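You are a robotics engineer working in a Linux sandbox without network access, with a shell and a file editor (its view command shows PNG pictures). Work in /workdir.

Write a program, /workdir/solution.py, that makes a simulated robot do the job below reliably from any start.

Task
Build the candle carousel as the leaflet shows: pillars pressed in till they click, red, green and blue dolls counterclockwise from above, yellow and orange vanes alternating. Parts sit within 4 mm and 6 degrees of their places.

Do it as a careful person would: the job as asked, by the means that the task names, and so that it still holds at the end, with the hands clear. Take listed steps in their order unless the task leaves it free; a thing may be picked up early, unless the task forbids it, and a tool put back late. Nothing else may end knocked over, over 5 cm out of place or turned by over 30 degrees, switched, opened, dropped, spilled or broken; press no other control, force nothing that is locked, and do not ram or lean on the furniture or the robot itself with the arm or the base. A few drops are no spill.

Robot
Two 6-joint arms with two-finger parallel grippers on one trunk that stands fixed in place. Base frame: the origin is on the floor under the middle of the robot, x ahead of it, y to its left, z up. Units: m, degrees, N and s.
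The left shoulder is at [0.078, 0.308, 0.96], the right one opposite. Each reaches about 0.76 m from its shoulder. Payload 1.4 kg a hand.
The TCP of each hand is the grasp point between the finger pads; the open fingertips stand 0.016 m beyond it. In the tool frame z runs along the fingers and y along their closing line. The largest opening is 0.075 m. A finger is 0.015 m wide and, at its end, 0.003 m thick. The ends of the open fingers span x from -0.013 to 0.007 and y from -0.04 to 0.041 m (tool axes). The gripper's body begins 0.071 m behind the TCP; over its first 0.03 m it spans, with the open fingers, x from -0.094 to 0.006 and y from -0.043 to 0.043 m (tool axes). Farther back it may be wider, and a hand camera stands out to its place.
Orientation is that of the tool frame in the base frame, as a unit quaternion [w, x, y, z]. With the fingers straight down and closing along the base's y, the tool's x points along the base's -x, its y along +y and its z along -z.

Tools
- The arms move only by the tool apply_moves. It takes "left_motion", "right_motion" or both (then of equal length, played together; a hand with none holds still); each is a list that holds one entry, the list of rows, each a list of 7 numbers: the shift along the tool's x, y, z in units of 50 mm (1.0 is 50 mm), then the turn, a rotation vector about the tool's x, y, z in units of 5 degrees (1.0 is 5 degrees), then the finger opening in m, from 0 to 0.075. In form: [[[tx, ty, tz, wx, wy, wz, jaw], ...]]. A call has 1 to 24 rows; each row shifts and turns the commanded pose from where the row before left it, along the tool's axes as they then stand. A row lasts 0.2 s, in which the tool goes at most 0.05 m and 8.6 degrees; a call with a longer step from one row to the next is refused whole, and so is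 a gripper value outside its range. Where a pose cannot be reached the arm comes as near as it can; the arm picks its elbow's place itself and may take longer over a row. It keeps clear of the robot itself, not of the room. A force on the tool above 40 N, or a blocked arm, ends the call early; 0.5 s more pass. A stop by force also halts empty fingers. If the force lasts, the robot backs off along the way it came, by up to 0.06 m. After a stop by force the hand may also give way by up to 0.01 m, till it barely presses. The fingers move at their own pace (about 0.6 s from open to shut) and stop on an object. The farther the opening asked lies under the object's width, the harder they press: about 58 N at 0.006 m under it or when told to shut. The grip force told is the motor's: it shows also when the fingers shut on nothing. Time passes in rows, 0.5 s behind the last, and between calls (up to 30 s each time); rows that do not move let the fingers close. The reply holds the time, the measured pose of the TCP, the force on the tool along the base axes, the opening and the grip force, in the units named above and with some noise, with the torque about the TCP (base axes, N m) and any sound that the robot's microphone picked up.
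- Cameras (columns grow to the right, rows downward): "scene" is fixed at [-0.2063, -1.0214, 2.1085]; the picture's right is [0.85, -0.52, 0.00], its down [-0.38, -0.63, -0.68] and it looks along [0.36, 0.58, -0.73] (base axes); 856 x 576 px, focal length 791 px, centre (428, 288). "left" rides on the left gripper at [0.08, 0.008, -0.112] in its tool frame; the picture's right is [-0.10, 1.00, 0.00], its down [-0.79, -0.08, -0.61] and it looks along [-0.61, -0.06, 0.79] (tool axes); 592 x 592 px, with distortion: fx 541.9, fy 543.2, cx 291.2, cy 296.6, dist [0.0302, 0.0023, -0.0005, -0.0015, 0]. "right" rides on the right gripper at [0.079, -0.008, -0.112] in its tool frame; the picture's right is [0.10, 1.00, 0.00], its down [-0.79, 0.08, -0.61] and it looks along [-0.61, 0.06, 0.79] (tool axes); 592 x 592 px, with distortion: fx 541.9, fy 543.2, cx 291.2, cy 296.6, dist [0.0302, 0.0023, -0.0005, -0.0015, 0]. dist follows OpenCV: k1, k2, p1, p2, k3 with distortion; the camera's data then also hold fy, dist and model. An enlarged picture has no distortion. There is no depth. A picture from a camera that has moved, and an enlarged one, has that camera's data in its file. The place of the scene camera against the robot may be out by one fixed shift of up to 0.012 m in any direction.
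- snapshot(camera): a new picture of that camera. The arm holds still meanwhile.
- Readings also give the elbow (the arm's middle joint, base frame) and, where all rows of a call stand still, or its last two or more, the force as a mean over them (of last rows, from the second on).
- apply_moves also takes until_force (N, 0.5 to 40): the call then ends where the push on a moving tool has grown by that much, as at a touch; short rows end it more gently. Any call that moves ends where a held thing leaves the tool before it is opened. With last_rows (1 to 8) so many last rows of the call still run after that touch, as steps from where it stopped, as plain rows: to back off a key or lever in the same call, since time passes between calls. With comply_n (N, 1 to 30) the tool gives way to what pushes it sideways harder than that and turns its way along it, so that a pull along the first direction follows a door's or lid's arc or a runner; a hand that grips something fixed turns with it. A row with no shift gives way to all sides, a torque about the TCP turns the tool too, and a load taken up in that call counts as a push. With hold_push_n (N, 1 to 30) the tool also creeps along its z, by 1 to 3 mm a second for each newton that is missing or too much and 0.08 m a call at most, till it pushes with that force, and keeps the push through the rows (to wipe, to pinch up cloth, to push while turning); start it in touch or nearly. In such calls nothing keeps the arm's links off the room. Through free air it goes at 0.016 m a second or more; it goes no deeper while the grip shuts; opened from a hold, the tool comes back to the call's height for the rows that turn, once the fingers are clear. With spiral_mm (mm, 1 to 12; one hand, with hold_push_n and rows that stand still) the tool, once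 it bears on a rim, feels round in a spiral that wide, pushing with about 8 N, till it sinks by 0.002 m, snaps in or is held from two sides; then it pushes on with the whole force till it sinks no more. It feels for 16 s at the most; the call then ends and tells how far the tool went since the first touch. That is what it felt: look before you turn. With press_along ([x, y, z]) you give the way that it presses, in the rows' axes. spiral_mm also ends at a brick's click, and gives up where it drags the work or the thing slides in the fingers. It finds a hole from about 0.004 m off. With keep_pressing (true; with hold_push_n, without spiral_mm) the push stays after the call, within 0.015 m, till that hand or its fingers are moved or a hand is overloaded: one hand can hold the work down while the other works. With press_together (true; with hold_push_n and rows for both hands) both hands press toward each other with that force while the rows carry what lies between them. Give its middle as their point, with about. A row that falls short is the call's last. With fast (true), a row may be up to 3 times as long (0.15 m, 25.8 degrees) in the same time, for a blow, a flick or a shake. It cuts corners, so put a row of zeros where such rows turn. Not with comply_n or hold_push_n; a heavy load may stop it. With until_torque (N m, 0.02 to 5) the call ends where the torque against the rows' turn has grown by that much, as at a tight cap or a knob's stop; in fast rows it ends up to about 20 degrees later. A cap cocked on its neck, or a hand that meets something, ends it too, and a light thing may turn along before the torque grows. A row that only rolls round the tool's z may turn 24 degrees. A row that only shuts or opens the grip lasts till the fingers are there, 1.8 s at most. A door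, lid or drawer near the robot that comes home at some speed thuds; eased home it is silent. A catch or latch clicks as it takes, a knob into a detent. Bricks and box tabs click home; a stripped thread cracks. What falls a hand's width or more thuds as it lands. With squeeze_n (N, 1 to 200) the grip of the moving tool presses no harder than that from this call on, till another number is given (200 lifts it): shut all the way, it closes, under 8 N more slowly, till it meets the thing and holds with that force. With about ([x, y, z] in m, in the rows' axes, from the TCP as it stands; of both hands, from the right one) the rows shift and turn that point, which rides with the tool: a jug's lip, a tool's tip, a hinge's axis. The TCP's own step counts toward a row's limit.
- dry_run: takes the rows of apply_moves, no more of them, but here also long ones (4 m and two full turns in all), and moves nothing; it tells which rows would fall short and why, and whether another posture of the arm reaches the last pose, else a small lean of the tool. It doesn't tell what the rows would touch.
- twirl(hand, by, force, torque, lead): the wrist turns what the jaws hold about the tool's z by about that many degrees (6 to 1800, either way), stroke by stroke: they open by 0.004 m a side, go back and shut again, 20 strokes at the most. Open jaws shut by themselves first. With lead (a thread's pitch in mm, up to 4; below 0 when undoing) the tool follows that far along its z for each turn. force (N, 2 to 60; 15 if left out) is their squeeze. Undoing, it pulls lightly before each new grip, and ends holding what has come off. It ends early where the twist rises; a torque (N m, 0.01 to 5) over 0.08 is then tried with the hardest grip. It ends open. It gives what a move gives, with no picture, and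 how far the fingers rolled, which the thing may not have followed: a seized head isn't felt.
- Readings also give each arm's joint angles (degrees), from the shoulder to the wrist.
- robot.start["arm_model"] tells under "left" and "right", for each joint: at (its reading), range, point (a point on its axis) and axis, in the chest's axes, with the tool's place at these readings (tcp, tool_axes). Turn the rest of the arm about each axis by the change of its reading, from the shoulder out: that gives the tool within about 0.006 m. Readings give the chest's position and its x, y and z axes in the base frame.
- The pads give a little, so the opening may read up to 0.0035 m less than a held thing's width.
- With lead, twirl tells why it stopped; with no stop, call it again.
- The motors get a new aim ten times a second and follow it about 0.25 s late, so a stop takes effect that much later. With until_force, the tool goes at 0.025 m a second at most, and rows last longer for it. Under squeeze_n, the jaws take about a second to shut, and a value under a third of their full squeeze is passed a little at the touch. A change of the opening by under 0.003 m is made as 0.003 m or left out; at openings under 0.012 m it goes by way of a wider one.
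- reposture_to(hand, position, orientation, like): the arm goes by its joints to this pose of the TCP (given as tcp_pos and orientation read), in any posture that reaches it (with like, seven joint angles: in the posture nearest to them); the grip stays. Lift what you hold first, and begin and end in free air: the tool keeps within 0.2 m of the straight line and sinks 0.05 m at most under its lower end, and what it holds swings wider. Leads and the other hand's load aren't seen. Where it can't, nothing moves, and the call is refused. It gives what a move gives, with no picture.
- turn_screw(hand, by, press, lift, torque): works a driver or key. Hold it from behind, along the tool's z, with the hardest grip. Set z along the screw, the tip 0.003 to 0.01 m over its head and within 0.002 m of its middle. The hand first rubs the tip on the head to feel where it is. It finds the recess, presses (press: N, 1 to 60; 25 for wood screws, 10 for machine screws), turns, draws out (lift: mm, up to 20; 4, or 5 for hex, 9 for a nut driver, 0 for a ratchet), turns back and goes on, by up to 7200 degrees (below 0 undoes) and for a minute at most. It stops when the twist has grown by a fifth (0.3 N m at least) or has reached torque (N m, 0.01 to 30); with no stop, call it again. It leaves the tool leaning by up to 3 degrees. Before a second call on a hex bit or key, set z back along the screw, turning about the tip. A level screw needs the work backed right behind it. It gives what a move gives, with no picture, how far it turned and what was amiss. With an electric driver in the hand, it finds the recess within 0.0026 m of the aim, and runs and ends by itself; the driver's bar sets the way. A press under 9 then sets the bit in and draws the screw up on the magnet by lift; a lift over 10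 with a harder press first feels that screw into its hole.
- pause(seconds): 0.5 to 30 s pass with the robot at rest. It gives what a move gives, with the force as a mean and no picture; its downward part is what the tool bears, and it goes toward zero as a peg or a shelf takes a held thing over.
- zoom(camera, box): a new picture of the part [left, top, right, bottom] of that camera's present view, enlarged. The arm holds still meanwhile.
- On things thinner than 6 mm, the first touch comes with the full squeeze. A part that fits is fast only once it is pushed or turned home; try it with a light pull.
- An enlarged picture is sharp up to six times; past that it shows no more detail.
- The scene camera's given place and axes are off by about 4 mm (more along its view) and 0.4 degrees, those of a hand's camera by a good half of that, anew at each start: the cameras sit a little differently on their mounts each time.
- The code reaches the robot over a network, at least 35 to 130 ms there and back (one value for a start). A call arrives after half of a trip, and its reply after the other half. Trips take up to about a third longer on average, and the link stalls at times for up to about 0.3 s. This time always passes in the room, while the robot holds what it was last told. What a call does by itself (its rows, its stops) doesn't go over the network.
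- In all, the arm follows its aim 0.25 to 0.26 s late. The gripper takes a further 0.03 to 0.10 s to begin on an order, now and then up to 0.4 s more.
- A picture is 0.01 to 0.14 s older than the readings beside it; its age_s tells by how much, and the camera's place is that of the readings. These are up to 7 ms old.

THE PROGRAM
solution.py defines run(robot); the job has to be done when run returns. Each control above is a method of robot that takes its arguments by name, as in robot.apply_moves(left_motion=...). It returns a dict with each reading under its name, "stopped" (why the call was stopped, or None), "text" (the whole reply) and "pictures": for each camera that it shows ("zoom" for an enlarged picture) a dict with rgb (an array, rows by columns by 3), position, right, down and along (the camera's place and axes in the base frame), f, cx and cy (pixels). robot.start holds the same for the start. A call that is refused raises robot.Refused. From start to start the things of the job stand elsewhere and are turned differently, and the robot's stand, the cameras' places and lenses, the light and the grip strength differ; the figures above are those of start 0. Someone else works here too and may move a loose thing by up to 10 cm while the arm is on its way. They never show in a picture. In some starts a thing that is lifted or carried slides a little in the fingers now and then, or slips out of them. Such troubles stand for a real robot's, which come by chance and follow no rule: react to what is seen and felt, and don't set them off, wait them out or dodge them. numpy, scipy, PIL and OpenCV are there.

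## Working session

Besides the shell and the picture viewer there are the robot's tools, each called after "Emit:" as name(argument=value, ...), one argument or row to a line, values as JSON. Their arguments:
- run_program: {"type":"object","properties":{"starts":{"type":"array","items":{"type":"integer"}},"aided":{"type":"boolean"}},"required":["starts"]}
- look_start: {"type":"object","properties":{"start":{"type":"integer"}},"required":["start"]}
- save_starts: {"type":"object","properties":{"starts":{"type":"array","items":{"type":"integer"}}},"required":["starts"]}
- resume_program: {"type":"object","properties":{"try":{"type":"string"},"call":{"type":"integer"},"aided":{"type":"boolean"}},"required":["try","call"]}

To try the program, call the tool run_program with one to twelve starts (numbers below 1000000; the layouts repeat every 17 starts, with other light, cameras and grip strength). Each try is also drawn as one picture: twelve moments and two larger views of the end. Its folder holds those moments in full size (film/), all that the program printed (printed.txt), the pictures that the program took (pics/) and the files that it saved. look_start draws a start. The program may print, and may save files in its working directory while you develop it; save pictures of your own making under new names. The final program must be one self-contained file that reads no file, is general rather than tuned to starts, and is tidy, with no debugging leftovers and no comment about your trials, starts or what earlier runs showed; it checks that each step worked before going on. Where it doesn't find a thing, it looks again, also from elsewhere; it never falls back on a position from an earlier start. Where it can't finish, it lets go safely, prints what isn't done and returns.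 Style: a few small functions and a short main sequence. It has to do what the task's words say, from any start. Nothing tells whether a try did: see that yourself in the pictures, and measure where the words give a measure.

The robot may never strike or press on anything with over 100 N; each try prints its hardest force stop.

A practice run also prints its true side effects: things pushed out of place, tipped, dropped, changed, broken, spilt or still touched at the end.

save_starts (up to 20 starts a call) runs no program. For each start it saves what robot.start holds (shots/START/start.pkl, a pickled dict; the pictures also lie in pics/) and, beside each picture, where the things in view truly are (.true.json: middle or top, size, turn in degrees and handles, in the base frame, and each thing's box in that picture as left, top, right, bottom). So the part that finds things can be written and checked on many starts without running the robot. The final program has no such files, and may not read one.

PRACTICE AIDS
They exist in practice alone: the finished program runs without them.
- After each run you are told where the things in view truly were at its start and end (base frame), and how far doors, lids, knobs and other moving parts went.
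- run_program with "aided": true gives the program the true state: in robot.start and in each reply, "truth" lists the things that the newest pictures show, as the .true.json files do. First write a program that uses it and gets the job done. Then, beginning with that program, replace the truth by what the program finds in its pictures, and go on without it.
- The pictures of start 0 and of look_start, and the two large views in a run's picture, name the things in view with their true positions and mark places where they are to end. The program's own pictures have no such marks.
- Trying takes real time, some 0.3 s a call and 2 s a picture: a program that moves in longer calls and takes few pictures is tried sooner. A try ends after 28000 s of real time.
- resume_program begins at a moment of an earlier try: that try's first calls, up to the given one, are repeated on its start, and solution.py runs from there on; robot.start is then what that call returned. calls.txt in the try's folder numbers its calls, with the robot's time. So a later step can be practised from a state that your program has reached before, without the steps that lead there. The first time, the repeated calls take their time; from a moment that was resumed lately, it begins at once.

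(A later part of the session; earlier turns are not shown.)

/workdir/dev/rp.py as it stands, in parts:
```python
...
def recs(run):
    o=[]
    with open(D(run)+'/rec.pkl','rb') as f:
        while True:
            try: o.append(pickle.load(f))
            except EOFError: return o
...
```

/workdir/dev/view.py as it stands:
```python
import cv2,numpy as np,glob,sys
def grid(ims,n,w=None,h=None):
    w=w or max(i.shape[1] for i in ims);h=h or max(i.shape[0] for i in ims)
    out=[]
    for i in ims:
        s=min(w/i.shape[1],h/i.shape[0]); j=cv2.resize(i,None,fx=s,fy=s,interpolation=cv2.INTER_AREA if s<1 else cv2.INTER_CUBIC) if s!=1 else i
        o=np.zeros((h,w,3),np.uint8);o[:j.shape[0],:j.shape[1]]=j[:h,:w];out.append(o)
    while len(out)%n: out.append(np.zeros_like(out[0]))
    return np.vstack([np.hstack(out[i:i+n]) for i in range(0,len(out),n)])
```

```bash
cd /workdir; cat src/f_plan.py src/b_shapes.py src/a_geom.py
```

```text
# ---------------------------------------------------------------- choosing grasps

ROUND = [spot(0, 0, 0, yaw) for yaw in range(0, 360, 12)]
TILTS = np.arange(8, 53, 4) * DEG
BACK = spot(0, 0, -45)
HOVER = 0.017
CLEAR, BRUSHING = 1.5 * MM, -1.5 * MM  # the room that the hand is to have, and the least that will do


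class Grip:
    """How a kind of part is held: the fingertips' height over its origin, its width there, how much wider the jaws
    open, how deep it goes into its seat (all in mm), the squeeze (N), and the places and headings for the hand."""

    def __init__(self, tips, width, play, depth, squeeze, sites=ROUND):
        self.tips, self.width, self.opening, self.depth = tips * MM, width * MM, (width + play) * MM, depth * MM
        self.squeeze, self.sites = squeeze, sites
        upright = [tool_pose(UP * (tips + 6.1 * np.sin(tilt) + 6 * np.cos(tilt)) * MM, 0, tilt) @ spot(0, 0, -10) for tilt in TILTS]
        self.holds = np.array(sites)[:, None] @ np.array(upright)  # the tool's poses in the part's frame, by site and tilt


POCKET_WALLS = [spot(0, 0, 0, yaw) @ spot(0, side * 113.8, 0) for yaw in range(45, 360, 90) for side in (-1, 1)]
GRIPS = {"base": Grip(15.2, 8.2, 16, 0, 200, POCKET_WALLS), "turntable": Grip(108, 9.2, 24, 14, 40),
         "doll": Grip(9, 26, 18, 5, 20), "pillar": Grip(78, 17, 20, 13, 200), "tea light": Grip(7, 38, 14, 5, 30),
         "bridge": Grip(3, 26, 22, 43, 40, [spot(0, 0, 0), spot(0, 0, 0, 180)]),
         "hub": Grip(21, 17.7, 22, 15.4, 30), "vane": Grip(7.5, 12.9, 6, 15, 25, [spot(3, 0, 0)])}
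BRIDGE_HOOK = Grip(4, 0, 60, 0, 0, [spot(0, side * 31, 0, side * 90) for side in (-1, 1)])


def grip_of(part):
    return next(grip for name, grip in GRIPS.items() if part.name.endswith(name))


def ease(arm, part, frame, grip, holds, least=CLEAR):
    """How good each hold is for taking or leaving a part that stands at this frame: the room round the hand in mm,
    less a toll on awkward postures. Below 0 it is of no use."""
    tools = frame @ holds
    flat = tools.reshape(-1, 4, 4)
    postures, reached = arm.posture(np.array([flat, shifted(flat, UP * (grip.depth + HOVER)), flat @ BACK]))
    points = obstacles(arm, [part] + arm.other.parts)
    points = points[points[:, 2] > frame[2, 3] + grip.tips - 0.5 * MM]
    shapes = [shape for shape in hand_shapes(arm, grip.opening) if shape[0] is not part.shape]
    room = np.where(reached.all(0), 0.012, -1.0)
    for station in postures:
        left = room > least
        room[left] = np.minimum(room[left], clearance(arm, station[left], points, shapes, 0.012, 0))
    _, _, elbow, _, side, roll = np.degrees(postures[1]).T
    toll = ((side - 90) / 50) ** 2 + (roll / 80) ** 2 + (np.maximum(62 - elbow, 0) / 12) ** 2 + (lean_of(flat) / DEG / 60 - 3) ** 2
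    return np.where(room > least, (room - least + MM) / MM / (1 + toll / 3), -1).reshape(tools.shape[:-2])


def appeal(arm, part, holds):
    """From 0 to 1: a hold counts less where the hand's camera cannot see the part, or where one like it was tried."""
    tools, points = part.frame @ holds, obstacles(arm, [part])
    eyes, tips = (tools @ arm.mount)[..., None, :3, 3], tools[..., None, :3, 3]
    sight = eyes + np.linspace(0, 0.85, 20)[:, None] * (tips - eyes)
    room = cKDTree(points[points[:, 2] > tips[..., 2].min()]).query(sight, distance_upper_bound=0.02)[0].min(-1)
    unlike = [np.linalg.norm((tools - tool)[..., :3, :3], axis=(-2, -1)) for tool in part.tried]
    return np.clip((room - 0.003) / 0.01, 0.2, 1) * np.prod([1 - 0.6 * np.exp(-4 * far ** 2) for far in unlike], axis=0)


def best_of(scores):
    """The index of the best score; None if all are of no use."""
    return np.unravel_index(scores.argmax(), scores.shape) if scores.max() > 0 else None


def choose_grasp(kit, parts, seat, least=CLEAR):
    """The arm, part and hold that serve best both for taking one of these parts and for leaving it in the seat."""
    grip, scores = grip_of(parts[0]), []
    for arm in kit.arms:
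        leaving = ease(arm, parts[0], seat.frame, grip, seat.turns[:, None] @ grip.holds[0], least).max(0)
        taking = np.array([ease(arm, part, part.frame, grip, grip.holds, least) for part in parts])
        both = np.minimum(taking, leaving) + 0.2 * np.maximum(taking, leaving) * ((taking > 0) & (leaving > 0))
        scores.append(both * [appeal(arm, part, grip.holds) for part in parts])
    choice = best_of(np.array(scores))
    log('  plan', choice, np.max(scores))
    return choice and (kit.arms[choice[0]], parts[choice[1]], grip.holds[choice[2:]])


def handiest(kit, parts):
    """Of these parts, the one that is off the table already, or else the one that is easiest to take at a slant."""
    grip = grip_of(parts[0])
    holds = grip.holds[:, TILTS > 42 * DEG]
    return max(parts, key=lambda part: (part.parent is not None, max(
        (ease(arm, part, part.frame, grip, holds) * appeal(arm, part, holds)).max() for arm in kit.arms)))


def way_of(thing, goal):
    """A thing's frames as it goes to the goal: over the table or, in a seat, round its axis."""
    shift, turn = (goal[:3, 3] - thing.place) * [1, 1, 0] * (thing.parent is None), wrap(yaw_of(goal) - yaw_of(thing.frame))
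    count = int(2 + abs(turn) / (15 * DEG) + np.linalg.norm(shift) / 0.03)
    return [shifted(thing.frame, shift * share) @ pose(turn=UP * turn * share) for share in np.linspace(0, 1, count)]


def choose_stroke(kit, thing, grip, way):
    """The free arm and the hold that bring a thing far along a way, and that much of the way. A hold that travels far
    itself is best: it leads the thing, and need not twist it."""
    start, local, sites = thing.frame, thing.local, np.array(grip.sites)
    scores, best = np.array([np.full(grip.holds.shape[:2], -1 if arm.held else np.inf) for arm in kit.arms]), (0, None)
    for done, frame in enumerate(way):
        thing.local = local @ inv(start) @ frame
        for arm, score in zip(kit.arms, scores):
            if score.max() > 0:
                score[score > 0] = np.minimum(score[score > 0], ease(arm, thing, frame, grip, grip.holds[score > 0]))
        travelled = np.linalg.norm(((frame - start) @ sites)[:, :3, 3], axis=1) + done * 0.005
        worth = np.sign(scores) * np.sqrt(np.abs(scores)) * travelled[:, None]
        if worth.max() > best[0]:
            side, *choice = best_of(worth)
            best = worth.max(), (kit.arms[side], grip.holds[tuple(choice)], way[1:done + 1])
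            log('  stroke', done, len(way) - 1, side, choice, scores[(side, *choice)])
    thing.local = local
    if not best[1]:
        raise Failed("the %s cannot be moved on" % thing.name)
    return best[1]


def roomiest(kit, thing, frames, wanted):
    """Of these frames for a thing on the table, the one with the most room round it; else the nearest to the wanted."""
    others = cKDTree(obstacles(kit.left, thing.family() + kit.right.parts))
    return max(frames, key=lambda frame: min(others.query(carry(frame, thing.shape.points))[0].min(), 0.022)
               - 0.2 * np.linalg.norm(frame[:3, 3] - wanted[:3, 3]) - 0.02 * abs(yaw_of(inv(wanted) @ frame)))
# Hue, hue tolerance (degrees) and least saturation. "any" fits all colours; "dull" too, but its edges count little.
COLOURS = {"red": (355, 13, 0.35), "green": (140, 30, 0.3), "blue": (222, 16, 0.42), "yellow": (52, 12, 0.3),
           "orange": (22, 12, 0.35), "vane": (38, 28, 0.38), "wood": (35, 22, 0.12),
           "white": None, "any": None, "dull": None}
layer = list(COLOURS).index

PILLAR_SPAN, LIGHT_SPAN, DOLL_SPAN, SLOT_SPAN = 74.0, 90.0, 34.0, 26.0
BASE_TOP, DISC_TOP, PILLAR_TOP, SHAFT_TOP, HUB_TOP, HOLDER_TOP, RACK_TOP = 20, 13.5, 116.3, 144, 16.4, 20.2, 23.1


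def doll_shape(colour):
    return Shape([(lathe((12.2, 0), (13, 0.8), (13, 11.5), (10.55, 33.5), (5.1, 39.5)), colour),
                  (lathe((5.1, 39.5), (9.15, 43.6), (10.6, 52.5)), "wood"),
                  (lathe((10.5, 52.5), (10.4, 53.3), (6.2, 60), (0.8, 66)), colour)])


def vane_shape(colour):
    pitch = 30 * DEG
    blade = [(x, w * np.cos(pitch) + t * np.sin(pitch), 11.8 + w * np.sin(pitch) - t * np.cos(pitch))
             for x, half in ((7.7, 4.8), (34.9, 16.2), (77.4, 21), (87.4, 12)) for w in (-half, half) for t in (-1.1, 1.1)]
    return Shape([(box((-8.4, 8.4), (-6.45, 6.45), (0, 17.5)), colour), (blade, colour),
                  (box((-5.9, 5.9), (-3.9, 3.9), (-15, 0)), "dull")])


def finger_shape(side):
    cuts = [box((6.1, -4.6), (0, 2.9), [16]), box((6, -16.7), (0.2, 5.1), [4]), box((6, -30), (1.1, 7.8), [-10.5]),
            box((5.7, -66.2), (3.7, 24.6), [-50]), box((5.7, -92), (3.7, 25), (-60, -70))]
    return Shape([(np.vstack(pair) * [1, side, 1], "any") for pair in zip(cuts, cuts[1:])])


BASE = Shape([(lathe((117.9, 1.2), (117.9, BASE_TOP)), "wood")],
             [(ring(r, BASE_TOP, x), "wood", "hole") for r, x in ((4.05, 0), (5, -PILLAR_SPAN), (5, PILLAR_SPAN))]
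             + [(turned(ring(19.7, z, LIGHT_SPAN), a), "wood", kind) for a in range(45, 360, 90)
                for z, kind in ((BASE_TOP, "hole"), (BASE_TOP - 5, "floor"))])
TURNTABLE = Shape([(lathe((55.05, 2.5), (55.05, DISC_TOP)), "white"), (lathe((4.7, DISC_TOP), (4.7, SHAFT_TOP)), "wood"),
                   (lathe((3.2, SHAFT_TOP), (3.2, 158.4), (2.2, 159.4)), "wood"),
                   (lathe((2.3, -14), (3.6, -12.5), (3.6, 2.5)), "wood")],
                  [(turned(ring(13.4, DISC_TOP, DOLL_SPAN), a), "white", "hole") for a in (0, 120, 240)])
PILLAR = Shape([(lathe((3, -13), (4.5, -11.5), (4.5, 0)), "wood"), (lathe((3.75, PILLAR_TOP), (3.75, 130), (2, 132)), "wood")]
               + [(lathe(*profile), "red") for profile in (
                   [(9.2, 0), (9.2, 16.3), (6.75, 19.9)], [(6.75, 19.9), (9.3, 24.9), (7.8, 27.3)],
                   [(7.8, 27.3), (9.15, 60.5), (7.5, 97.3)], [(7.5, 97.3), (9.2, 99.3), (6.85, 104.1)],
                   [(6.85, 104.1), (9.2, 108.6), (9.2, PILLAR_TOP)])])
LIGHT = Shape([(lathe((19, 0), (19, 15.8)), "dull")], [(ring(18.75, 15.8), "white", "disc"), (ring(17, 14.1), "white", "floor")])
BRIDGE = Shape([(np.vstack([ring(13.05, z, x) for x in (-76.9, 76.9) for z in (0, 14.9)]), "green")],
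               [(ring(r, 14.9, x), "green", "hole") for r, x in ((5.5, 0), (4.35, -PILLAR_SPAN), (4.35, PILLAR_SPAN))])
HUB = Shape([(lathe((38.83, 0), (38.83, HUB_TOP)), "wood"), (lathe((8.85, HUB_TOP), (8.85, 35.8), (6.05, 40.5), (2, 43)), "red")],
            [(turned([(SLOT_SPAN + x, y, HUB_TOP) for x, y in ((-6.3, -4.3), (6.3, -4.3), (6.3, 4.3), (-6.3, 4.3))], a),
              "wood", "hole") for a in range(0, 360, 60)])
HOLDER = Shape([(box((-50, 180), (-30, 30), (0, HOLDER_TOP)), "any")])
RACK = Shape([(box((-23.3, 23.3), (-150, 150), (0, RACK_TOP)), "any")])
PALM = Shape([(np.vstack([box((-93, 4), (-43, 43), (-82, -66)), ring(33, -135, -44.5)[::2]]), "any")])
WRIST = Shape([(box((-128, -8), (-34, 34), (-205, -132)), "any")])


def camera_shape(mount):
    """The hand camera's case and its stalk."""
    case = carry(mount, box((-11, 11), (-11, 11), (-22, -1)) * MM) / MM
    return Shape([(case, "any"), (np.vstack([box((-5, 5), (-5, 5), (-5, 5)) + end for end in (case.mean(0), (0, 0, -118))]), "any")])


"""Builds the candle carousel in the leaflet's order.

The parts are known by their shapes. Their outlines are fitted to the camera pictures, and one
Kalman filter keeps the parts' poses together with the errors of the arms and cameras. Each part
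is picked up, lined up over its seat by sight, eased in, and checked after letting go.
Shapes are written in millimetres; all else is in metres and radians unless a name says otherwise.
"""
from itertools import accumulate

import cv2
import numpy as np
from scipy.linalg import block_diag
from scipy.spatial import ConvexHull, cKDTree
from scipy.spatial.transform import Rotation

MM, DEG = 1e-3, np.pi / 180
TABLE = 0.74
WORK_AREA = (0.28, 0.8), (-0.65, 0.65)
WORK_SPOT = np.array([0.475, 0.02, TABLE])  # where both hands reach into the carousel
UP = np.array([0.0, 0.0, 1.0])


# ---------------------------------------------------------------- poses

def rotvec(matrix):
    return Rotation.from_matrix(matrix.reshape(-1, 3, 3)).as_rotvec().reshape(matrix.shape[:-1])


def pose(shift=(0, 0, 0), turn=(0, 0, 0)):
    """The 4 x 4 pose with this translation and rotation vector."""
    out = np.eye(4)
    out[:3, :3], out[:3, 3] = cv2.Rodrigues(np.array(turn, float))[0], shift
    return out


def spot(x, y, z, yaw=0.0):
    """An upright pose, from millimetres and degrees."""
    return pose(np.array([x, y, z]) * MM, UP * yaw * DEG)


def inv(frame):
    return np.linalg.inv(frame)


def carry(frame, points):
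    return points @ frame[:3, :3].T + frame[:3, 3]


def yaw_of(frame):
    return np.arctan2(frame[1, 0], frame[0, 0])


def lean_of(frame):
    return np.arccos(np.clip(frame[..., 2, 2], -1, 1))


def wrap(angle, period=2 * np.pi):
    return (angle + period / 2) % period - period / 2


def unit(vectors):
    return vectors / (np.linalg.norm(vectors, axis=-1, keepdims=True) + 1e-12)


# ---------------------------------------------------------------- shapes

def ring(radius, z, x=0.0, y=0.0):
    angle = np.linspace(0, 2 * np.pi, 4 * int(2 + 2.5 * radius ** 0.5), endpoint=False)
    return np.c_[x + radius * np.cos(angle), y + radius * np.sin(angle), np.full(len(angle), z)]


def lathe(*profile):
    """Corners of a convex turned solid, from (radius, height) pairs."""
    widest = max(radius for radius, _ in profile)
    return np.vstack([ring(widest, z) * [radius / widest, radius / widest, 1] for radius, z in profile])


def box(xs, ys, zs):
    return np.array([[x, y, z] for x in xs for y in ys for z in zs], float)


def turned(points, degrees):
    return carry(spot(0, 0, 0, degrees), np.array(points, float))


def depth_outside(planes, points):
    """How far points lie outside a convex solid (below 0: inside); a little short near its corners."""
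    return (points @ planes[:, :3].T + planes[:, 3]).max(-1)


class Shape:
    """Convex solids and level loops drawn on them, each with a colour; kept as short edge pieces.

    A loop is a "hole" (the colour lies round it), a "disc" (the colour fills it) or a "floor" (a
    sunken disc, of which only the far side shows).
    """

    def __init__(self, solids, loops=()):
        hulls = [ConvexHull(np.array(corners, float) * MM) for corners, _ in solids]
        self.hulls = [(hull.points, np.unique(hull.equations.round(7), axis=0)) for hull in hulls]
        pieces = []
        for hull, (_, colour) in zip(hulls, solids):
            face, k = np.nonzero(hull.neighbors > np.arange(len(hull.neighbors))[:, None])
            normals = hull.equations[face, :3], hull.equations[hull.neighbors[face, k], :3]
            ends = hull.points[hull.simplices[face, (k + 1) % 3]], hull.points[hull.simplices[face, (k + 2) % 3]]
            bent = (normals[0] * normals[1]).sum(1) < 0.99999
            piece = self.cut(*(part[bent] for part in ends + normals), colour, False)
            for (corners, planes), (_, other) in zip(self.hulls, solids):
                if corners is not hull.points:
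                    outside = depth_outside(planes, piece[0]) > (0.1 if other == colour else -0.1) * MM
                    piece = [column[outside] for column in piece]
            pieces.append(piece)
        for loop, colour, kind in loops:
            loop = np.array(loop, float) * MM
            inward = unit(loop.mean(0) - (loop + np.roll(loop, 1, 0)) / 2)
            facing = inward if kind == "floor" else 0 * inward + UP
            pieces.append(self.cut(loop, np.roll(loop, 1, 0), facing, inward if kind == "hole" else -inward, colour, True))
        (self.points, self.steps, self.first, self.second,
         self.colour, self.drawn) = (np.concatenate(column) for column in zip(*pieces))
        self.sharp = ((self.first * self.second).sum(1) < 0.6) & ~self.drawn
        skin = np.vstack([self.points] + [self.scatter(hull) for hull in hulls])
        self.skin = skin[np.unique((skin / (3 * MM)).round(), axis=0, return_index=True)[1]]

    @staticmethod
    def cut(start, end, first, second, colour, drawn):
        counts = np.ceil(np.linalg.norm(end - start, axis=1) / (1.5 * MM)).astype(int)
        edge = np.repeat(np.arange(len(counts)), counts)
        steps = ((end - start) / counts[:, None])[edge]
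        along = np.concatenate([np.arange(count) + 0.5 for count in counts])[:, None]
        return (start[edge] + along * steps, steps, first[edge], second[edge],
                np.full(len(edge), layer(colour)), np.full(len(edge), drawn))

    @staticmethod
    def scatter(hull):
        """Points strewn over the faces of a solid."""
        random, faces = np.random.default_rng(0), hull.points[hull.simplices]
        areas = np.linalg.norm(np.cross(faces[:, 1] - faces[:, 0], faces[:, 2] - faces[:, 0]), axis=1)
        faces = faces[random.choice(len(faces), int(hull.area / (6 * MM) ** 2), p=areas / areas.sum())]
        return (faces * random.dirichlet([1, 1, 1], len(faces))[..., None]).sum(1)
```

```bash
cd /workdir/dev; cat harness.py sol_steps.py brief.py ov.py m1.py rp.py t60.py build.py; ls ../runs | tail -14
```

```text
"""dev only: logging, checkpoints"""
import sys,os,pickle,glob,time,json,traceback,functools
os.environ['OPENBLAS_NUM_THREADS']='1'
import numpy as np,cv2
cv2.setNumThreads(1)
import core
from core import *
np.set_printoptions(precision=1,suppress=True,linewidth=200)
S=type('S',(),dict(calls=0,t=0.,truth={},pics=0,f=None,kit=None,depth=0,rec=[],t0=time.time(),view=None))
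def log(*a,side=None,data=None):
    if data is not None:
        with open('data.pkl','ab') as f: pickle.dump((S.calls,a[0].strip(),side,data),f)
    if str(a[0]).strip()=='C': return
    if S.f is None: S.f=open('log.txt','a',buffering=1)
    print('%4d %6.1f '%(S.calls,S.t)+' '*S.depth+' '.join(str(x) for x in a),file=S.f)
core.log=log
class Stop(BaseException): pass
S.cap=9999
class Proxy:
    def __init__(s,r): s.r,s.start,s.Refused=r,r.start,r.Refused
    def __getattr__(s,n):
        def call(**k):
            flush()
            if S.t>S.cap: raise Stop()
            r=getattr(s.r,n)(**k);S.calls+=1;S.t=r.get('time',S.t);S.last=r
            if r.get('pictures'): S.pics+=1
            if r.get('truth'): S.truth=r['truth']
            if r.get('stopped') or 'out of reach' in r['text']: log('STOPPED',r['stopped'] or 'out of reach')
            snd=[l for l in r.get('text','').split('\n') if 'sound' in l.lower() or 'heard' in l.lower()]
            if snd: log('SOUND',snd)
            with open('rec.pkl','ab') as f: pickle.dump((S.calls,n,k,{a:b for a,b in r.items() if a!='pictures'}),f)
            return r
        return call
def things():
    t=S.truth
    return t['things'] if isinstance(t,dict) and 'things' in t else t
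def overlay(v,s=1.5):
    im=cv2.resize((v.rgb[...,::-1]*255).astype(np.uint8),None,fx=s,fy=s,interpolation=cv2.INTER_CUBIC)
    for t in v.world.things:
        if t.found and t.name not in('palm','camera'):
            X,n,c,w=v.outline(t)
            for a,b in zip(((v.project(X)+.5)*s-.5)[::2],w[::2]): cv2.circle(im,(int(a[0]*8),int(a[1]*8)),6,(255,255,0) if b==1 else (255,0,255),-1,cv2.LINE_AA,3)
    return im
def flush():
    if S.view is not None:
        v,n=S.view;S.view=None
        if v.fits: log('  fits',' '.join(v.fits))
        if S.draw:
            os.makedirs('ov',exist_ok=True);im=overlay(v);cv2.putText(im,str(n),(8,30),0,1,(255,255,255),2);cv2.imwrite('ov/%04d.jpg'%n,im,[1,88])
S.draw=True
_view=Arm.view
def view(s,point=None):
    v=_view(s,point);v.fits=[];S.view=(v,S.calls)
    os.makedirs('st',exist_ok=True);dump(S.kit,'st/%04d.pkl'%S.calls,small=True)
    return v
Arm.view=view
_fit=View.fit
def fit(s,t,least=.5,*a,**k):
    p=t.place.copy();r=_fit(s,t,least,*a,**k)
    if hasattr(s,'fits') and least>.3 : s.fits.append('%s:%s'%(t.name.replace(' ','')[:6],'-' if r is None else '%.2f'%r))
    return r
View.fit=fit
class P(pickle.Pickler):
    def persistent_id(s,o):
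        if isinstance(o,Proxy): return 'robot'
        if o is s.kit.left.lens or o is s.kit.right.lens: return 'lens'+('left' if o is s.kit.left.lens else 'right')
        if isinstance(o,Shape): return 'shape'+str([t.shape for t in s.kit.world.things].index(o))
class U(pickle.Unpickler):
    def persistent_load(s,i): return s.robot if i=='robot' else getattr(s.fresh,i[4:]).lens if i.startswith('lens') else s.fresh.world.things[int(i[5:])].shape
def dump(kit,f,small=False):
    for a in kit.arms: a.reply={k:v for k,v in a.reply.items() if k!='pictures'}
    with open(f,'wb') as h: p=P(h);p.kit=kit;p.dump(kit)
def undump(f,robot=None,fresh=None):
    class R: start=pickle.load(open(glob.glob(os.path.dirname(f)+'/start.pkl')[0] if os.path.exists(os.path.dirname(f)+'/start.pkl') else os.path.dirname(f)+'/../start.pkl','rb'))
    u=U(open(f,'rb'));u.robot=robot;u.fresh=fresh or Kit(R);return u.load()
def key(r): return json.dumps([round(r['time'],1)]+[np.round(r[h+'_tcp_pos'],4).tolist() for h in('left','right')])
def checkpoint(kit,k):
    flush();S.proxy.pause(seconds=.5)
    f=os.path.abspath('ck_%02d.pkl'%k);dump(kit,f)
    with open('/workdir/dev/ck.txt','a') as h: h.write(json.dumps([key(S.last),f,k,S.calls])+'\n')
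    log('CHECKPOINT',k,'real %.0f cpu %.0f pics %d'%(time.time()-S.t0,time.process_time(),S.pics))
def trace(name,post=None):
    fn=getattr(core,name)
    @functools.wraps(fn)
    def w(*a,**k):
        log(name,*[x.name if isinstance(x,Thing) else x.side for x in a if isinstance(x,(Thing,Arm))]);S.depth+=1
        try: r=fn(*a,**k)
        except Failed as e: log('FAILED',e);raise
        finally: S.depth-=1
        if post: log(' ->',post(r,*a,**k))
        return r
    setattr(core,name,w)
def run(robot,steps,stop=99):
    S.proxy=robot=Proxy(robot);first=0
    if robot.start['time']>0:
        r=robot.start;v=lambda k:np.hstack(json.loads(k))
        c=sorted(((np.abs(v(a[0])-v(key(r)))*np.r_[.002,np.ones(6)]).max(),-i,a) for i,a in enumerate(map(json.loads,open('/workdir/dev/ck.txt'))))[0]
        assert c[0]<.003,c
        _,f,first,S.calls=c[2];kit=undump(f,robot);S.t=r['time']
        os.system('cp %s/start.pkl .'%os.path.dirname(f));log('RESUMED',f)
    else:
        pickle.dump(robot.start,open('start.pkl','wb'));kit=Kit(robot)
    S.kit=kit
    try:
        for k,step in list(enumerate(steps(kit)))[first:stop]:
            step();checkpoint(kit,k+1)
        print('ok t=%.0f'%S.t)
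    except Failed as e: print('FAILED step',k,e);log('GAVE UP',e)
    except Stop: print('cap at step',k);log('GAVE UP cap')
    except Exception: log(traceback.format_exc());print(traceback.format_exc()[-300:])
    flush();dump(kit,'end.pkl')
import sys,os
sys.path.insert(0,'/workdir/dev')
import harness,core
from core import *
from harness import log,trace
for n in 'travel reach grab pick let_go steer line_up wriggle press_home put_in leave drag put_back stroke recover survey'.split(): trace(n)
harness.S.cap=2300
def do(k,x):
    t=core.persist(k,*x)
    if t: raise Failed(t)
def steps(k):
    return [lambda x=x:do(k,x[1:]) for x in core.STEPS+[('',core.clear_hands)]]
def run(robot):
    harness.run(robot,steps)
"""brief.py run [from call] : one line per step"""
import sys,glob,re
for d in sorted(glob.glob('/workdir/runs/'+sys.argv[1]+'*')):
    print('==',d.split('/')[-1]);o=[];h=0;t0=None
    for l in open(d+'/log.txt'):
        m=re.match(r'\s*(\d+)\s+([\d.]+)\s+(.*)',l)
        if not m: last=l.rstrip()[:160];last and last[0]!=' ' and print(last);continue
        n,t,x=int(m[1]),float(m[2]),re.sub(r'\s+',' ',m[3]).replace('[ ','[').replace(' ]',']')
        if len(sys.argv)>2 and n<int(sys.argv[2]): continue
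        w=x.split(' ')[0]
        if t0 is None: t0=t
        if w=='hover': h+=1
        elif w=='dipped': o.append('h%d'%h);h=0
        elif w=='seen': o.append(x[5:].split(']')[0]+']')
        elif w=='pick': o.append(x[5]+' '+x.split(' ',2)[2])
        elif w in('wriggle','steer'): o.append(w.upper()[:3])
        elif w=='left': o.append('togo '+re.sub(r'(\.\d)\d+',r'\1',x[11:]))
        elif w=='pressed': o.append('p'+x[8:10]+x[11])
        elif w in('sits','SOUND','STOPPED','GAVE','RESUMED','gap','TROUBLE','Traceback','NOTE'): o.append(('@%d '%n if w in('TROUBLE','SOUND','STOPPED') else '')+x[:100])
        elif w=='CHECKPOINT': print(' ck%s@%d %.0fs:'%(x.split()[1],n,t-t0),' '.join(o));o=[];t0=t
    if o: print(' end@%d:'%n,' '.join(o))
# ov.py run [calls...] -> /tmp/v/a.png
from view import *
d=glob.glob('../runs/'+sys.argv[1])[0];F=sorted(glob.glob(d+'/ov/*.jpg'))
if len(sys.argv)>2:
    w=set()
    for a in sys.argv[2].split(','):
        a=a.split('-');w|=set(range(int(a[0]),int(a[-1])+1))
    F=[f for f in F if int(f[-8:-4]) in w]
n=int(sys.argv[3]) if len(sys.argv)>3 else 4
s=int(sys.argv[4]) if len(sys.argv)>4 else 1600//n
cv2.imwrite('/tmp/v/a.png',grid([cv2.imread(f) for f in F],n,s,s))
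import cv2,numpy as np,sys
from view import grid
fs=[a.split(':') for a in sys.argv[3:]]
import glob
ims=[cv2.imread(glob.glob('/workdir/runs/*%s'%r)[-1]+'/ov/%04d.jpg'%int(n)) for r,ns in fs for n in ns.split(',')]
cv2.imwrite('/tmp/v/a.png',grid(ims,int(sys.argv[1]),int(sys.argv[2]),int(sys.argv[2])))
from harness import *
import harness
from view import grid
harness.log=core.log=lambda *a,**k:None
def D(run): return glob.glob('/workdir/runs/'+run)[0]
@functools.cache
def recs(run):
    o=[]
    with open(D(run)+'/rec.pkl','rb') as f:
        while True:
            try: o.append(pickle.load(f))
            except EOFError: return o
def pic(run,n):
    N=[r[0] for r in recs(run) if r[1] in('snapshot','zoom')];f=sorted(glob.glob(D(run)+'/pics/*.png'),key=lambda f:int(f.split('/')[-1].split('_')[0]))[N.index(n)-len(N)][:-4];p=json.load(open(f+'.json'));p['rgb']=cv2.imread(f+'.png')[...,::-1];return p,[r[2]['camera'] for r in recs(run) if r[0]==n][0]
def start(run): return pickle.load(open(D(run)+'/start.pkl','rb'))
def state(run,n):
    k=undump(D(run)+'/st/%04d.pkl'%n);p,h=pic(run,n);return k,View(p,getattr(k,h).camera)
def replay(run):
    class R: start=globals()['start'](run)
    kit=Kit(R);yield kit
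    for n,name,k,r in recs(run):
        if name=='apply_moves': (kit.left if 'left_motion' in k else kit.right).read(r)
        elif name=='snapshot':
            a=getattr(kit,k['camera']);p,_=pic(run,n);a.moved_to(a.chain.inverse(a.camera_pose(p)@inv(a.mount),a.q)[0]);v=View(p,a.camera);v.fits=[];v.n=n;v.arm=a;yield v
def alltruth(run):
    T={}
    for n,name,k,r in recs(run):
        for t in r.get('truth',[]): T[(t['name'],tuple(t['centre']))]=t
    return list(T.values())
def errs(kit,T):
    o=[]
    for t in kit.world.things:
        if t.found and t.name not in('finger','palm','camera','holder','rack'):
            nm=t.name.replace(' doll',' c');C=[x for x in T if nm in x['name']]
            p=t.place if nm!='vane' else carry(t.frame,np.array([.0395,0,0]))
            if C:
                x=min(C,key=lambda x:np.linalg.norm((x['centre']-p)[:2]));e=(p-x['centre'])[:2]*1e3
                o.append('%s %.0f,%.0f'%(t.name[:4],*e)+('/%.0f'%wrap(yaw_of(t.frame)/DEG-x['yaw'],{'hub':60}.get(nm,180)) if nm in('base','hub','bridge') else ''))
    return ' '.join(o)
from rp import *
def go(run,ns):
    k,v=state(run,ns[0])
    ims=[]
    for n in ns:
        p,h=pic(run,n);a=getattr(k,h);r=[r for r in recs(run) if r[0]==n-1][0][3];a.read(r)
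        v=View(p,a.camera);v.fits=[];v.fit(a.fingers[0],.65,a.fingers)
        core.log=lambda *a,**k:print('   ',a)
        scan(k,v);print(n,[t.name for t in k.missing()],' '.join(v.fits)[:330])
        ims.append(overlay(v,1))
    return ims
if __name__=='__main__':
    ims=go('027_start344',[519,521,523])+go('027_start350',[4,6,8])+go('024_start218',[10,12,14])
    cv2.imwrite('/tmp/v/a.png',grid(ims,3,520,520))
import glob
open('/workdir/dev/core.py','w').write(''.join(open(f).read() for f in sorted(glob.glob('/workdir/src/[a-z]_*.py'))).rstrip()+'\n')
027_start351
027_start353
028_start510
028_start511
028_start512
028_start513
028_start514
028_start518
028_start519
028_start522
028_start524
028_start525
028_start526
028_start541
```

```bash
cd /workdir/dev; python3 brief.py 028_start510; python3 brief.py 028_start512 800; ls ../runs/028_start510 ../runs/028_start510/ov; grep -v " J " ../runs/028_start510/log.txt | sed -n 1,200p | cut -c1-220 | tail -75
```

```text
== 028_start510
 ck1@15 29s: NOTE tints [120. -91. -124. -123. 108. 91.]
 ck2@32 34s: STE togo [27.9 -84.5 -0.] 89.6 gap 8.6 togo [0.1 -10.2 -0.] 0.0
 end@224: l turntable gap 9.4 @46 STOPPED stopped in row 6 (left hand): the held thing left the tool; the commanded pose is now the me @46 TROUBLE Failed the left arm was stopped on its way @71 TROUBLE Failed not found: turntable @95 TROUBLE Failed not found: turntable @122 TROUBLE Failed not found: turntable @148 TROUBLE Failed not found: turntable @174 TROUBLE Failed not found: turntable @200 TROUBLE Failed not found: turntable @224 TROUBLE Failed not found: turntable GAVE UP not found: turntable
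== 028_start512
 ck15@844 52s: h1 [0.3 0.5 15.7] h9 [0.4 0.2 6.5] [0.1 0.2 0.9] sits [1.1 -0.2 0.6] [-0. 2.5 0.]
 ck16@928 113s: r orange vane gap 12.2 h19 [0.3 0. 2.5] [0.1 0.1 0.9] sits [0.7 0.1 0.6] [-0. 2.7 0.]
 ck17@982 87s: r yellow vane gap 11.9 h7 [0.7 0.2 7.4] [0.2 0.1 0.9] sits [0.7 0.1 0.7] [-0.5 2.7 -0.1]
 ck18@1018 64s: r orange vane gap 12.2 h3 [0.3 0.1 0.8] sits [0.6 0.2 0.8] [-0.5 2.5 0.3]
 end@1151: r yellow vane gap 12.2 @1035 TROUBLE Failed the seat of the yellow vane is out of reach @1036 TROUBLE Failed the seat of the yellow vane is out of reach @1037 TROUBLE Failed the seat of the yellow vane is out of reach r yellow vane @1048 TROUBLE Failed the yellow vane is not where it should be @1074 TROUBLE Failed not found: yellow vane @1100 TROUBLE Failed not found: yellow vane @1125 TROUBLE Failed not found: yellow vane @1151 TROUBLE Failed not found: yellow vane GAVE UP not found: yellow vane
../runs/028_start510:
calls.txt
ck_01.pkl
ck_02.pkl
data.pkl
end.pkl
film
film.png
log.txt
ov
pics
printed.txt
rec.pkl
solution.py
st
start.pkl

../runs/028_start510/ov:
0004.jpg
0006.jpg
0008.jpg
0010.jpg
0012.jpg
0014.jpg
0018.jpg
0020.jpg
0022.jpg
0024.jpg
0031.jpg
0034.jpg
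0036.jpg
0038.jpg
0040.jpg
0044.jpg
0049.jpg
0051.jpg
0053.jpg
0055.jpg
0057.jpg
0059.jpg
0061.jpg
0063.jpg
0065.jpg
0067.jpg
0069.jpg
0071.jpg
0073.jpg
0075.jpg
0077.jpg
0079.jpg
0081.jpg
0083.jpg
0085.jpg
0087.jpg
0089.jpg
0091.jpg
0093.jpg
0095.jpg
0100.jpg
0102.jpg
0104.jpg
0106.jpg
0108.jpg
0110.jpg
0112.jpg
0114.jpg
0116.jpg
0118.jpg
0120.jpg
0122.jpg
0126.jpg
0128.jpg
0130.jpg
0132.jpg
0134.jpg
0136.jpg
0138.jpg
0140.jpg
0142.jpg
0144.jpg
0146.jpg
0148.jpg
0152.jpg
0154.jpg
0156.jpg
0158.jpg
0160.jpg
0162.jpg
0164.jpg
0166.jpg
0168.jpg
0170.jpg
0172.jpg
0174.jpg
0178.jpg
0180.jpg
0182.jpg
0184.jpg
0186.jpg
0188.jpg
0190.jpg
0192.jpg
0194.jpg
0196.jpg
0198.jpg
0200.jpg
0202.jpg
0204.jpg
0206.jpg
0208.jpg
0210.jpg
0212.jpg
0214.jpg
0216.jpg
0218.jpg
0220.jpg
0222.jpg
0224.jpg
  98  186.4  survey
  98  186.4   travel left
 100  189.3   travel left
 100  189.3      fits finger:0.78 base:0.85 bluedo:0.74 reddol:0.83 yellow:0.81 tealig:0.80 base:0.85 reddol:0.83 bluedo:0.75 tealig:0.82
 102  192.7   travel left
 102  192.7      fits finger:0.78 hub:0.83 bridge:0.94 base:0.85 bluedo:0.69 greend:0.77 reddol:0.82 bridge:0.95 hub:0.84 reddol:0.81 greend:0.77 bluedo:0.69
 104  196.0   travel right
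 104  196.0      fits finger:0.78 holder:0.72 bridge:0.94 pillar:0.82 hub:0.72 pillar:0.80 base:0.83 greend:0.79 bluedo:0.67 reddol:0.86 holder:0.76 bridge:0.94 hub:0.73 reddol:0.86 greend:0.80 bluedo:0.67
 106  199.8   travel right
 106  199.8      fits finger:0.76 base:0.82 tealig:0.75 base:0.82 tealig:0.75
 108  203.1   travel right
 108  203.1      fits finger:0.73 yellow:0.84 tealig:0.75 tealig:0.74 tealig:0.76 tealig:0.79 tealig:0.79 tealig:0.75 tealig:0.76 tealig:0.74
 110  206.3   travel left
 110  206.3      fits finger:0.75 rack:0.75 yellow:0.84 orange:0.83 yellow:0.84 orange:0.82 yellow:0.81 orange:0.84 tealig:0.77 tealig:0.76 rack:0.73 tealig:0.77 tealig:0.77
 112  209.7   travel left
 112  209.7      fits finger:0.75 base:0.80 bridge:0.93 bluedo:0.65 greend:0.78 reddol:0.82 tealig:0.56 bridge:0.93 reddol:0.82 greend:0.77 bluedo:0.65 tealig:0.58
 114  213.2   travel left
 114  213.2      fits finger:0.76 hub:0.85 holder:0.27 bridge:0.94 greend:0.80 hub:0.86 greend:0.80
 116  216.6   travel right
 116  216.6      fits finger:0.78 base:0.85 holder:0.82 pillar:0.79 pillar:0.77 greend:0.83 bluedo:0.78 reddol:0.87 base:0.85 holder:0.79 reddol:0.87 greend:0.83 bluedo:0.78
 118  220.0   travel right
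 118  220.0      fits finger:0.73 base:0.84 tealig:0.74 tealig:0.73 tealig:0.74 tealig:0.57 tealig:0.59 tealig:0.74 tealig:0.74 tealig:0.74
 120  223.5   travel right
 120  223.5      fits finger:0.79 yellow:0.86 orange:0.87 yellow:0.86 rack:0.63 tealig:0.76 tealig:0.77
 122  226.9   FAILED not found: turntable
 122  226.9  FAILED not found: turntable
 122  226.9 TROUBLE Failed not found: turntable
 122  226.9 recover
 122  226.9  travel left
 122  226.9     fits finger:0.77 base:0.85 rack:0.64 orange:0.74 yellow:0.84 orange:0.84 yellow:0.79 orange:0.78 tealig:0.77 tealig:0.75 tealig:0.62 rack:0.71 tealig:0.61 tealig:0.75 tealig:0.79
 123  230.7  travel right
 124  233.8  survey
 124  233.8   travel left
 126  236.8   travel left
 126  236.8      fits finger:0.79 base:0.85 reddol:0.84 bluedo:0.75 yellow:0.81 tealig:0.78 base:0.85 reddol:0.84 bluedo:0.75 tealig:0.78
 128  240.2   travel left
 128  240.2      fits finger:0.78 hub:0.84 bridge:0.94 bluedo:0.68 greend:0.76 reddol:0.82 bridge:0.94 hub:0.85 reddol:0.82 greend:0.76 bluedo:0.68
 130  243.4   travel right
 130  243.4      fits finger:0.78 holder:0.73 bridge:0.94 hub:0.73 pillar:0.82 pillar:0.81 base:0.85 greend:0.81 bluedo:0.68 reddol:0.88 holder:0.77 bridge:0.94 hub:0.74 reddol:0.88 greend:0.81 bluedo:0.68
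 132  247.3   travel right
 132  247.3      fits finger:0.76 base:0.83 tealig:0.77 base:0.82 tealig:0.77
 134  250.5   travel right
 134  250.5      fits finger:0.73 tealig:0.76 tealig:0.77 tealig:0.75 tealig:0.79 tealig:0.79 tealig:0.76 tealig:0.76 tealig:0.76
 136  253.8   travel left
 136  253.8      fits finger:0.76 rack:0.76 yellow:0.83 yellow:0.83 orange:0.83 orange:0.84 yellow:0.81 orange:0.85 tealig:0.74 tealig:0.72 rack:0.73 tealig:0.75 tealig:0.74
 138  257.2   travel left
 138  257.2      fits finger:0.74 base:0.81 bridge:0.94 bluedo:0.67 greend:0.78 reddol:0.80 tealig:0.57 bridge:0.93 reddol:0.80 greend:0.78 bluedo:0.66 tealig:0.57
 140  260.9   travel left
 140  260.9      fits finger:0.75 hub:0.92 greend:0.82 hub:0.93 greend:0.82
 142  264.5   travel right
 142  264.5      fits finger:0.78 base:0.85 holder:0.84 pillar:0.76 pillar:0.78 greend:0.83 reddol:0.87 base:0.85 holder:0.78 reddol:0.87 greend:0.84
 144  267.9   travel right
 144  267.9      fits finger:0.73 base:0.84 tealig:0.72 tealig:0.75 tealig:0.75 tealig:0.75 tealig:0.75 tealig:0.75 tealig:0.71 tealig:0.75
 146  271.6   travel right
 146  271.6      fits finger:0.78 yellow:0.88 tealig:0.77 tealig:0.78
 148  275.1   FAILED not found: turntable
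 148  275.1  FAILED not found: turntable
 148  275.1 TROUBLE Failed not found: turntable
 148  275.1 recover
 148  275.1  travel left
 148  275.1     fits finger:0.78 base:0.84 rack:0.63 orange:0.75 orange:0.84 yellow:0.88 orange:0.79 tealig:0.69 tealig:0.62 tealig:0.78 rack:0.70 tealig:0.60 tealig:0.70 tealig:0.78
 149  278.8  travel right
 150  281.9  survey
 150  281.9   travel left
 152  284.9   travel left
 152  284.9      fits finger:0.78 base:0.85 reddol:0.84 bluedo:0.76 yellow:0.80 tealig:0.76 base:0.85 reddol:0.85 bluedo:0.76 tealig:0.76
 154  288.2   travel left
 154  288.2      fits finger:0.77 hub:0.82 bridge:0.94 base:0.85 bluedo:0.68 greend:0.76 reddol:0.82 bridge:0.94 hub:0.84 reddol:0.82 greend:0.76 bluedo:0.68
 156  291.5   travel right
 156  291.5      fits finger:0.78 holder:0.73 bridge:0.94 hub:0.74 pillar:0.81 pillar:0.80 base:0.83 greend:0.80 bluedo:0.66 reddol:0.86 holder:0.76 bridge:0.94 hub:0.74 reddol:0.86 greend:0.80 bluedo:0.66
 158  295.4   travel right
 158  295.4      fits finger:0.75 base:0.81 tealig:0.71 base:0.82 tealig:0.73
 160  298.6   travel right
 160  298.6      fits finger:0.74 tealig:0.75 tealig:0.77 tealig:0.74 tealig:0.78 tealig:0.79 tealig:0.77 tealig:0.74 tealig:0.74
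 162  301.8   travel left
```

```bash
cd /workdir/dev; grep -v " J " ../runs/028_start510/log.txt | awk '$1>=32 && $1<=52' | cut -c1-220; python3 ov.py 028_start510 36,38,40,44,49,53,55,67 4 480; cat ../runs/028_start510/printed.txt | tail -30; python3 - <<'E'
from rp import *
for n,name,k,r in recs('028_start510'):
    if 41<=n<=47: print(n,name,len(k.get('left_motion',[[]])[0]),r['left_tcp_pos'],r['left_finger_gap'],r['left_grip_force'],r['left_force'],r['stopped'], r['text'][-300:] if n==46 else '')
E
```

```text
  32   65.2 CHECKPOINT 2 real 117 cpu 14 pics 11
  32   65.2   plan (np.int64(0), np.int64(0), np.int64(10), np.int64(3)) 13.244150261221211
  32   65.2 pick left turntable
  32   65.2  reach left turntable
  32   65.2   travel left
  34   71.2     fits hub:0.90 bridge:0.93 greend:0.83 turnta:0.76
  36   74.4      miss [ -1.   -3.5 -25.3] [0.7 0.5 0.2] z 24.1
  36   74.4     fits hub:0.83 bridge:0.93 greend:0.84 turnta:0.75
  38   76.8      miss [ -0.7  -1.3 -11.9] [0.1 0.2 0.2] z 11.4
  38   76.8     fits hub:0.91 bridge:0.93 greend:0.84 turnta:0.73
  40   79.4      miss [ 0.2 -0.  -0.6] [ 0.  -0.1  0.1] z 0.5
  40   79.4  grab left turntable
  40   79.4     fits hub:0.92 greend:0.83 bridge:0.93 turnta:0.71
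  41   82.2      gap 9.4
  44   86.5 put_in left turntable
  44   86.5  travel right
  44   86.5     fits bridge:0.92 hub:0.93 greend:0.82 turnta:0.69
  45   91.5  travel left
  46   95.0   STOPPED stopped in row 6 (left hand): the held thing left the tool; the commanded pose is now the measured one
  46   95.0   FAILED the left arm was stopped on its way
  46   95.0  FAILED the left arm was stopped on its way
  46   95.0 TROUBLE Failed the left arm was stopped on its way
  46   95.0 recover
  47   96.8  survey
  47   96.8   travel left
  49  100.0   travel left
  49  100.0      fits finger:0.67 base:0.84 bluedo:0.73 reddol:0.85 tealig:0.76 tealig:0.69 tealig:0.64 base:0.85 reddol:0.85 bluedo:0.74 tealig:0.74 tealig:0.63 tealig:0.70
  51  103.4   travel left
  51  103.4      fits finger:0.66 hub:0.84 bridge:0.93 base:0.84 bluedo:0.69 greend:0.75 reddol:0.81 bridge:0.93 hub:0.84 reddol:0.81 greend:0.75 bluedo:0.70
FAILED step 2 not found: turntable
41 apply_moves 4 [0.4114, 0.4174, 0.8867] 0.0094 38.7 [3.8, 1.3, -0.9] None 
42 apply_moves 9 [0.4087, 0.4161, 0.9011] 0.0094 38.6 [0.6, -0.5, -6.1] None 
43 apply_moves 7 [0.4087, 0.4154, 0.9166] 0.0094 38.4 [0.5, 2.0, -5.7] None Traceback (most recent call last):
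  File "<stdin>", line 3, in <module>
KeyError: 'left_tcp_pos'
```

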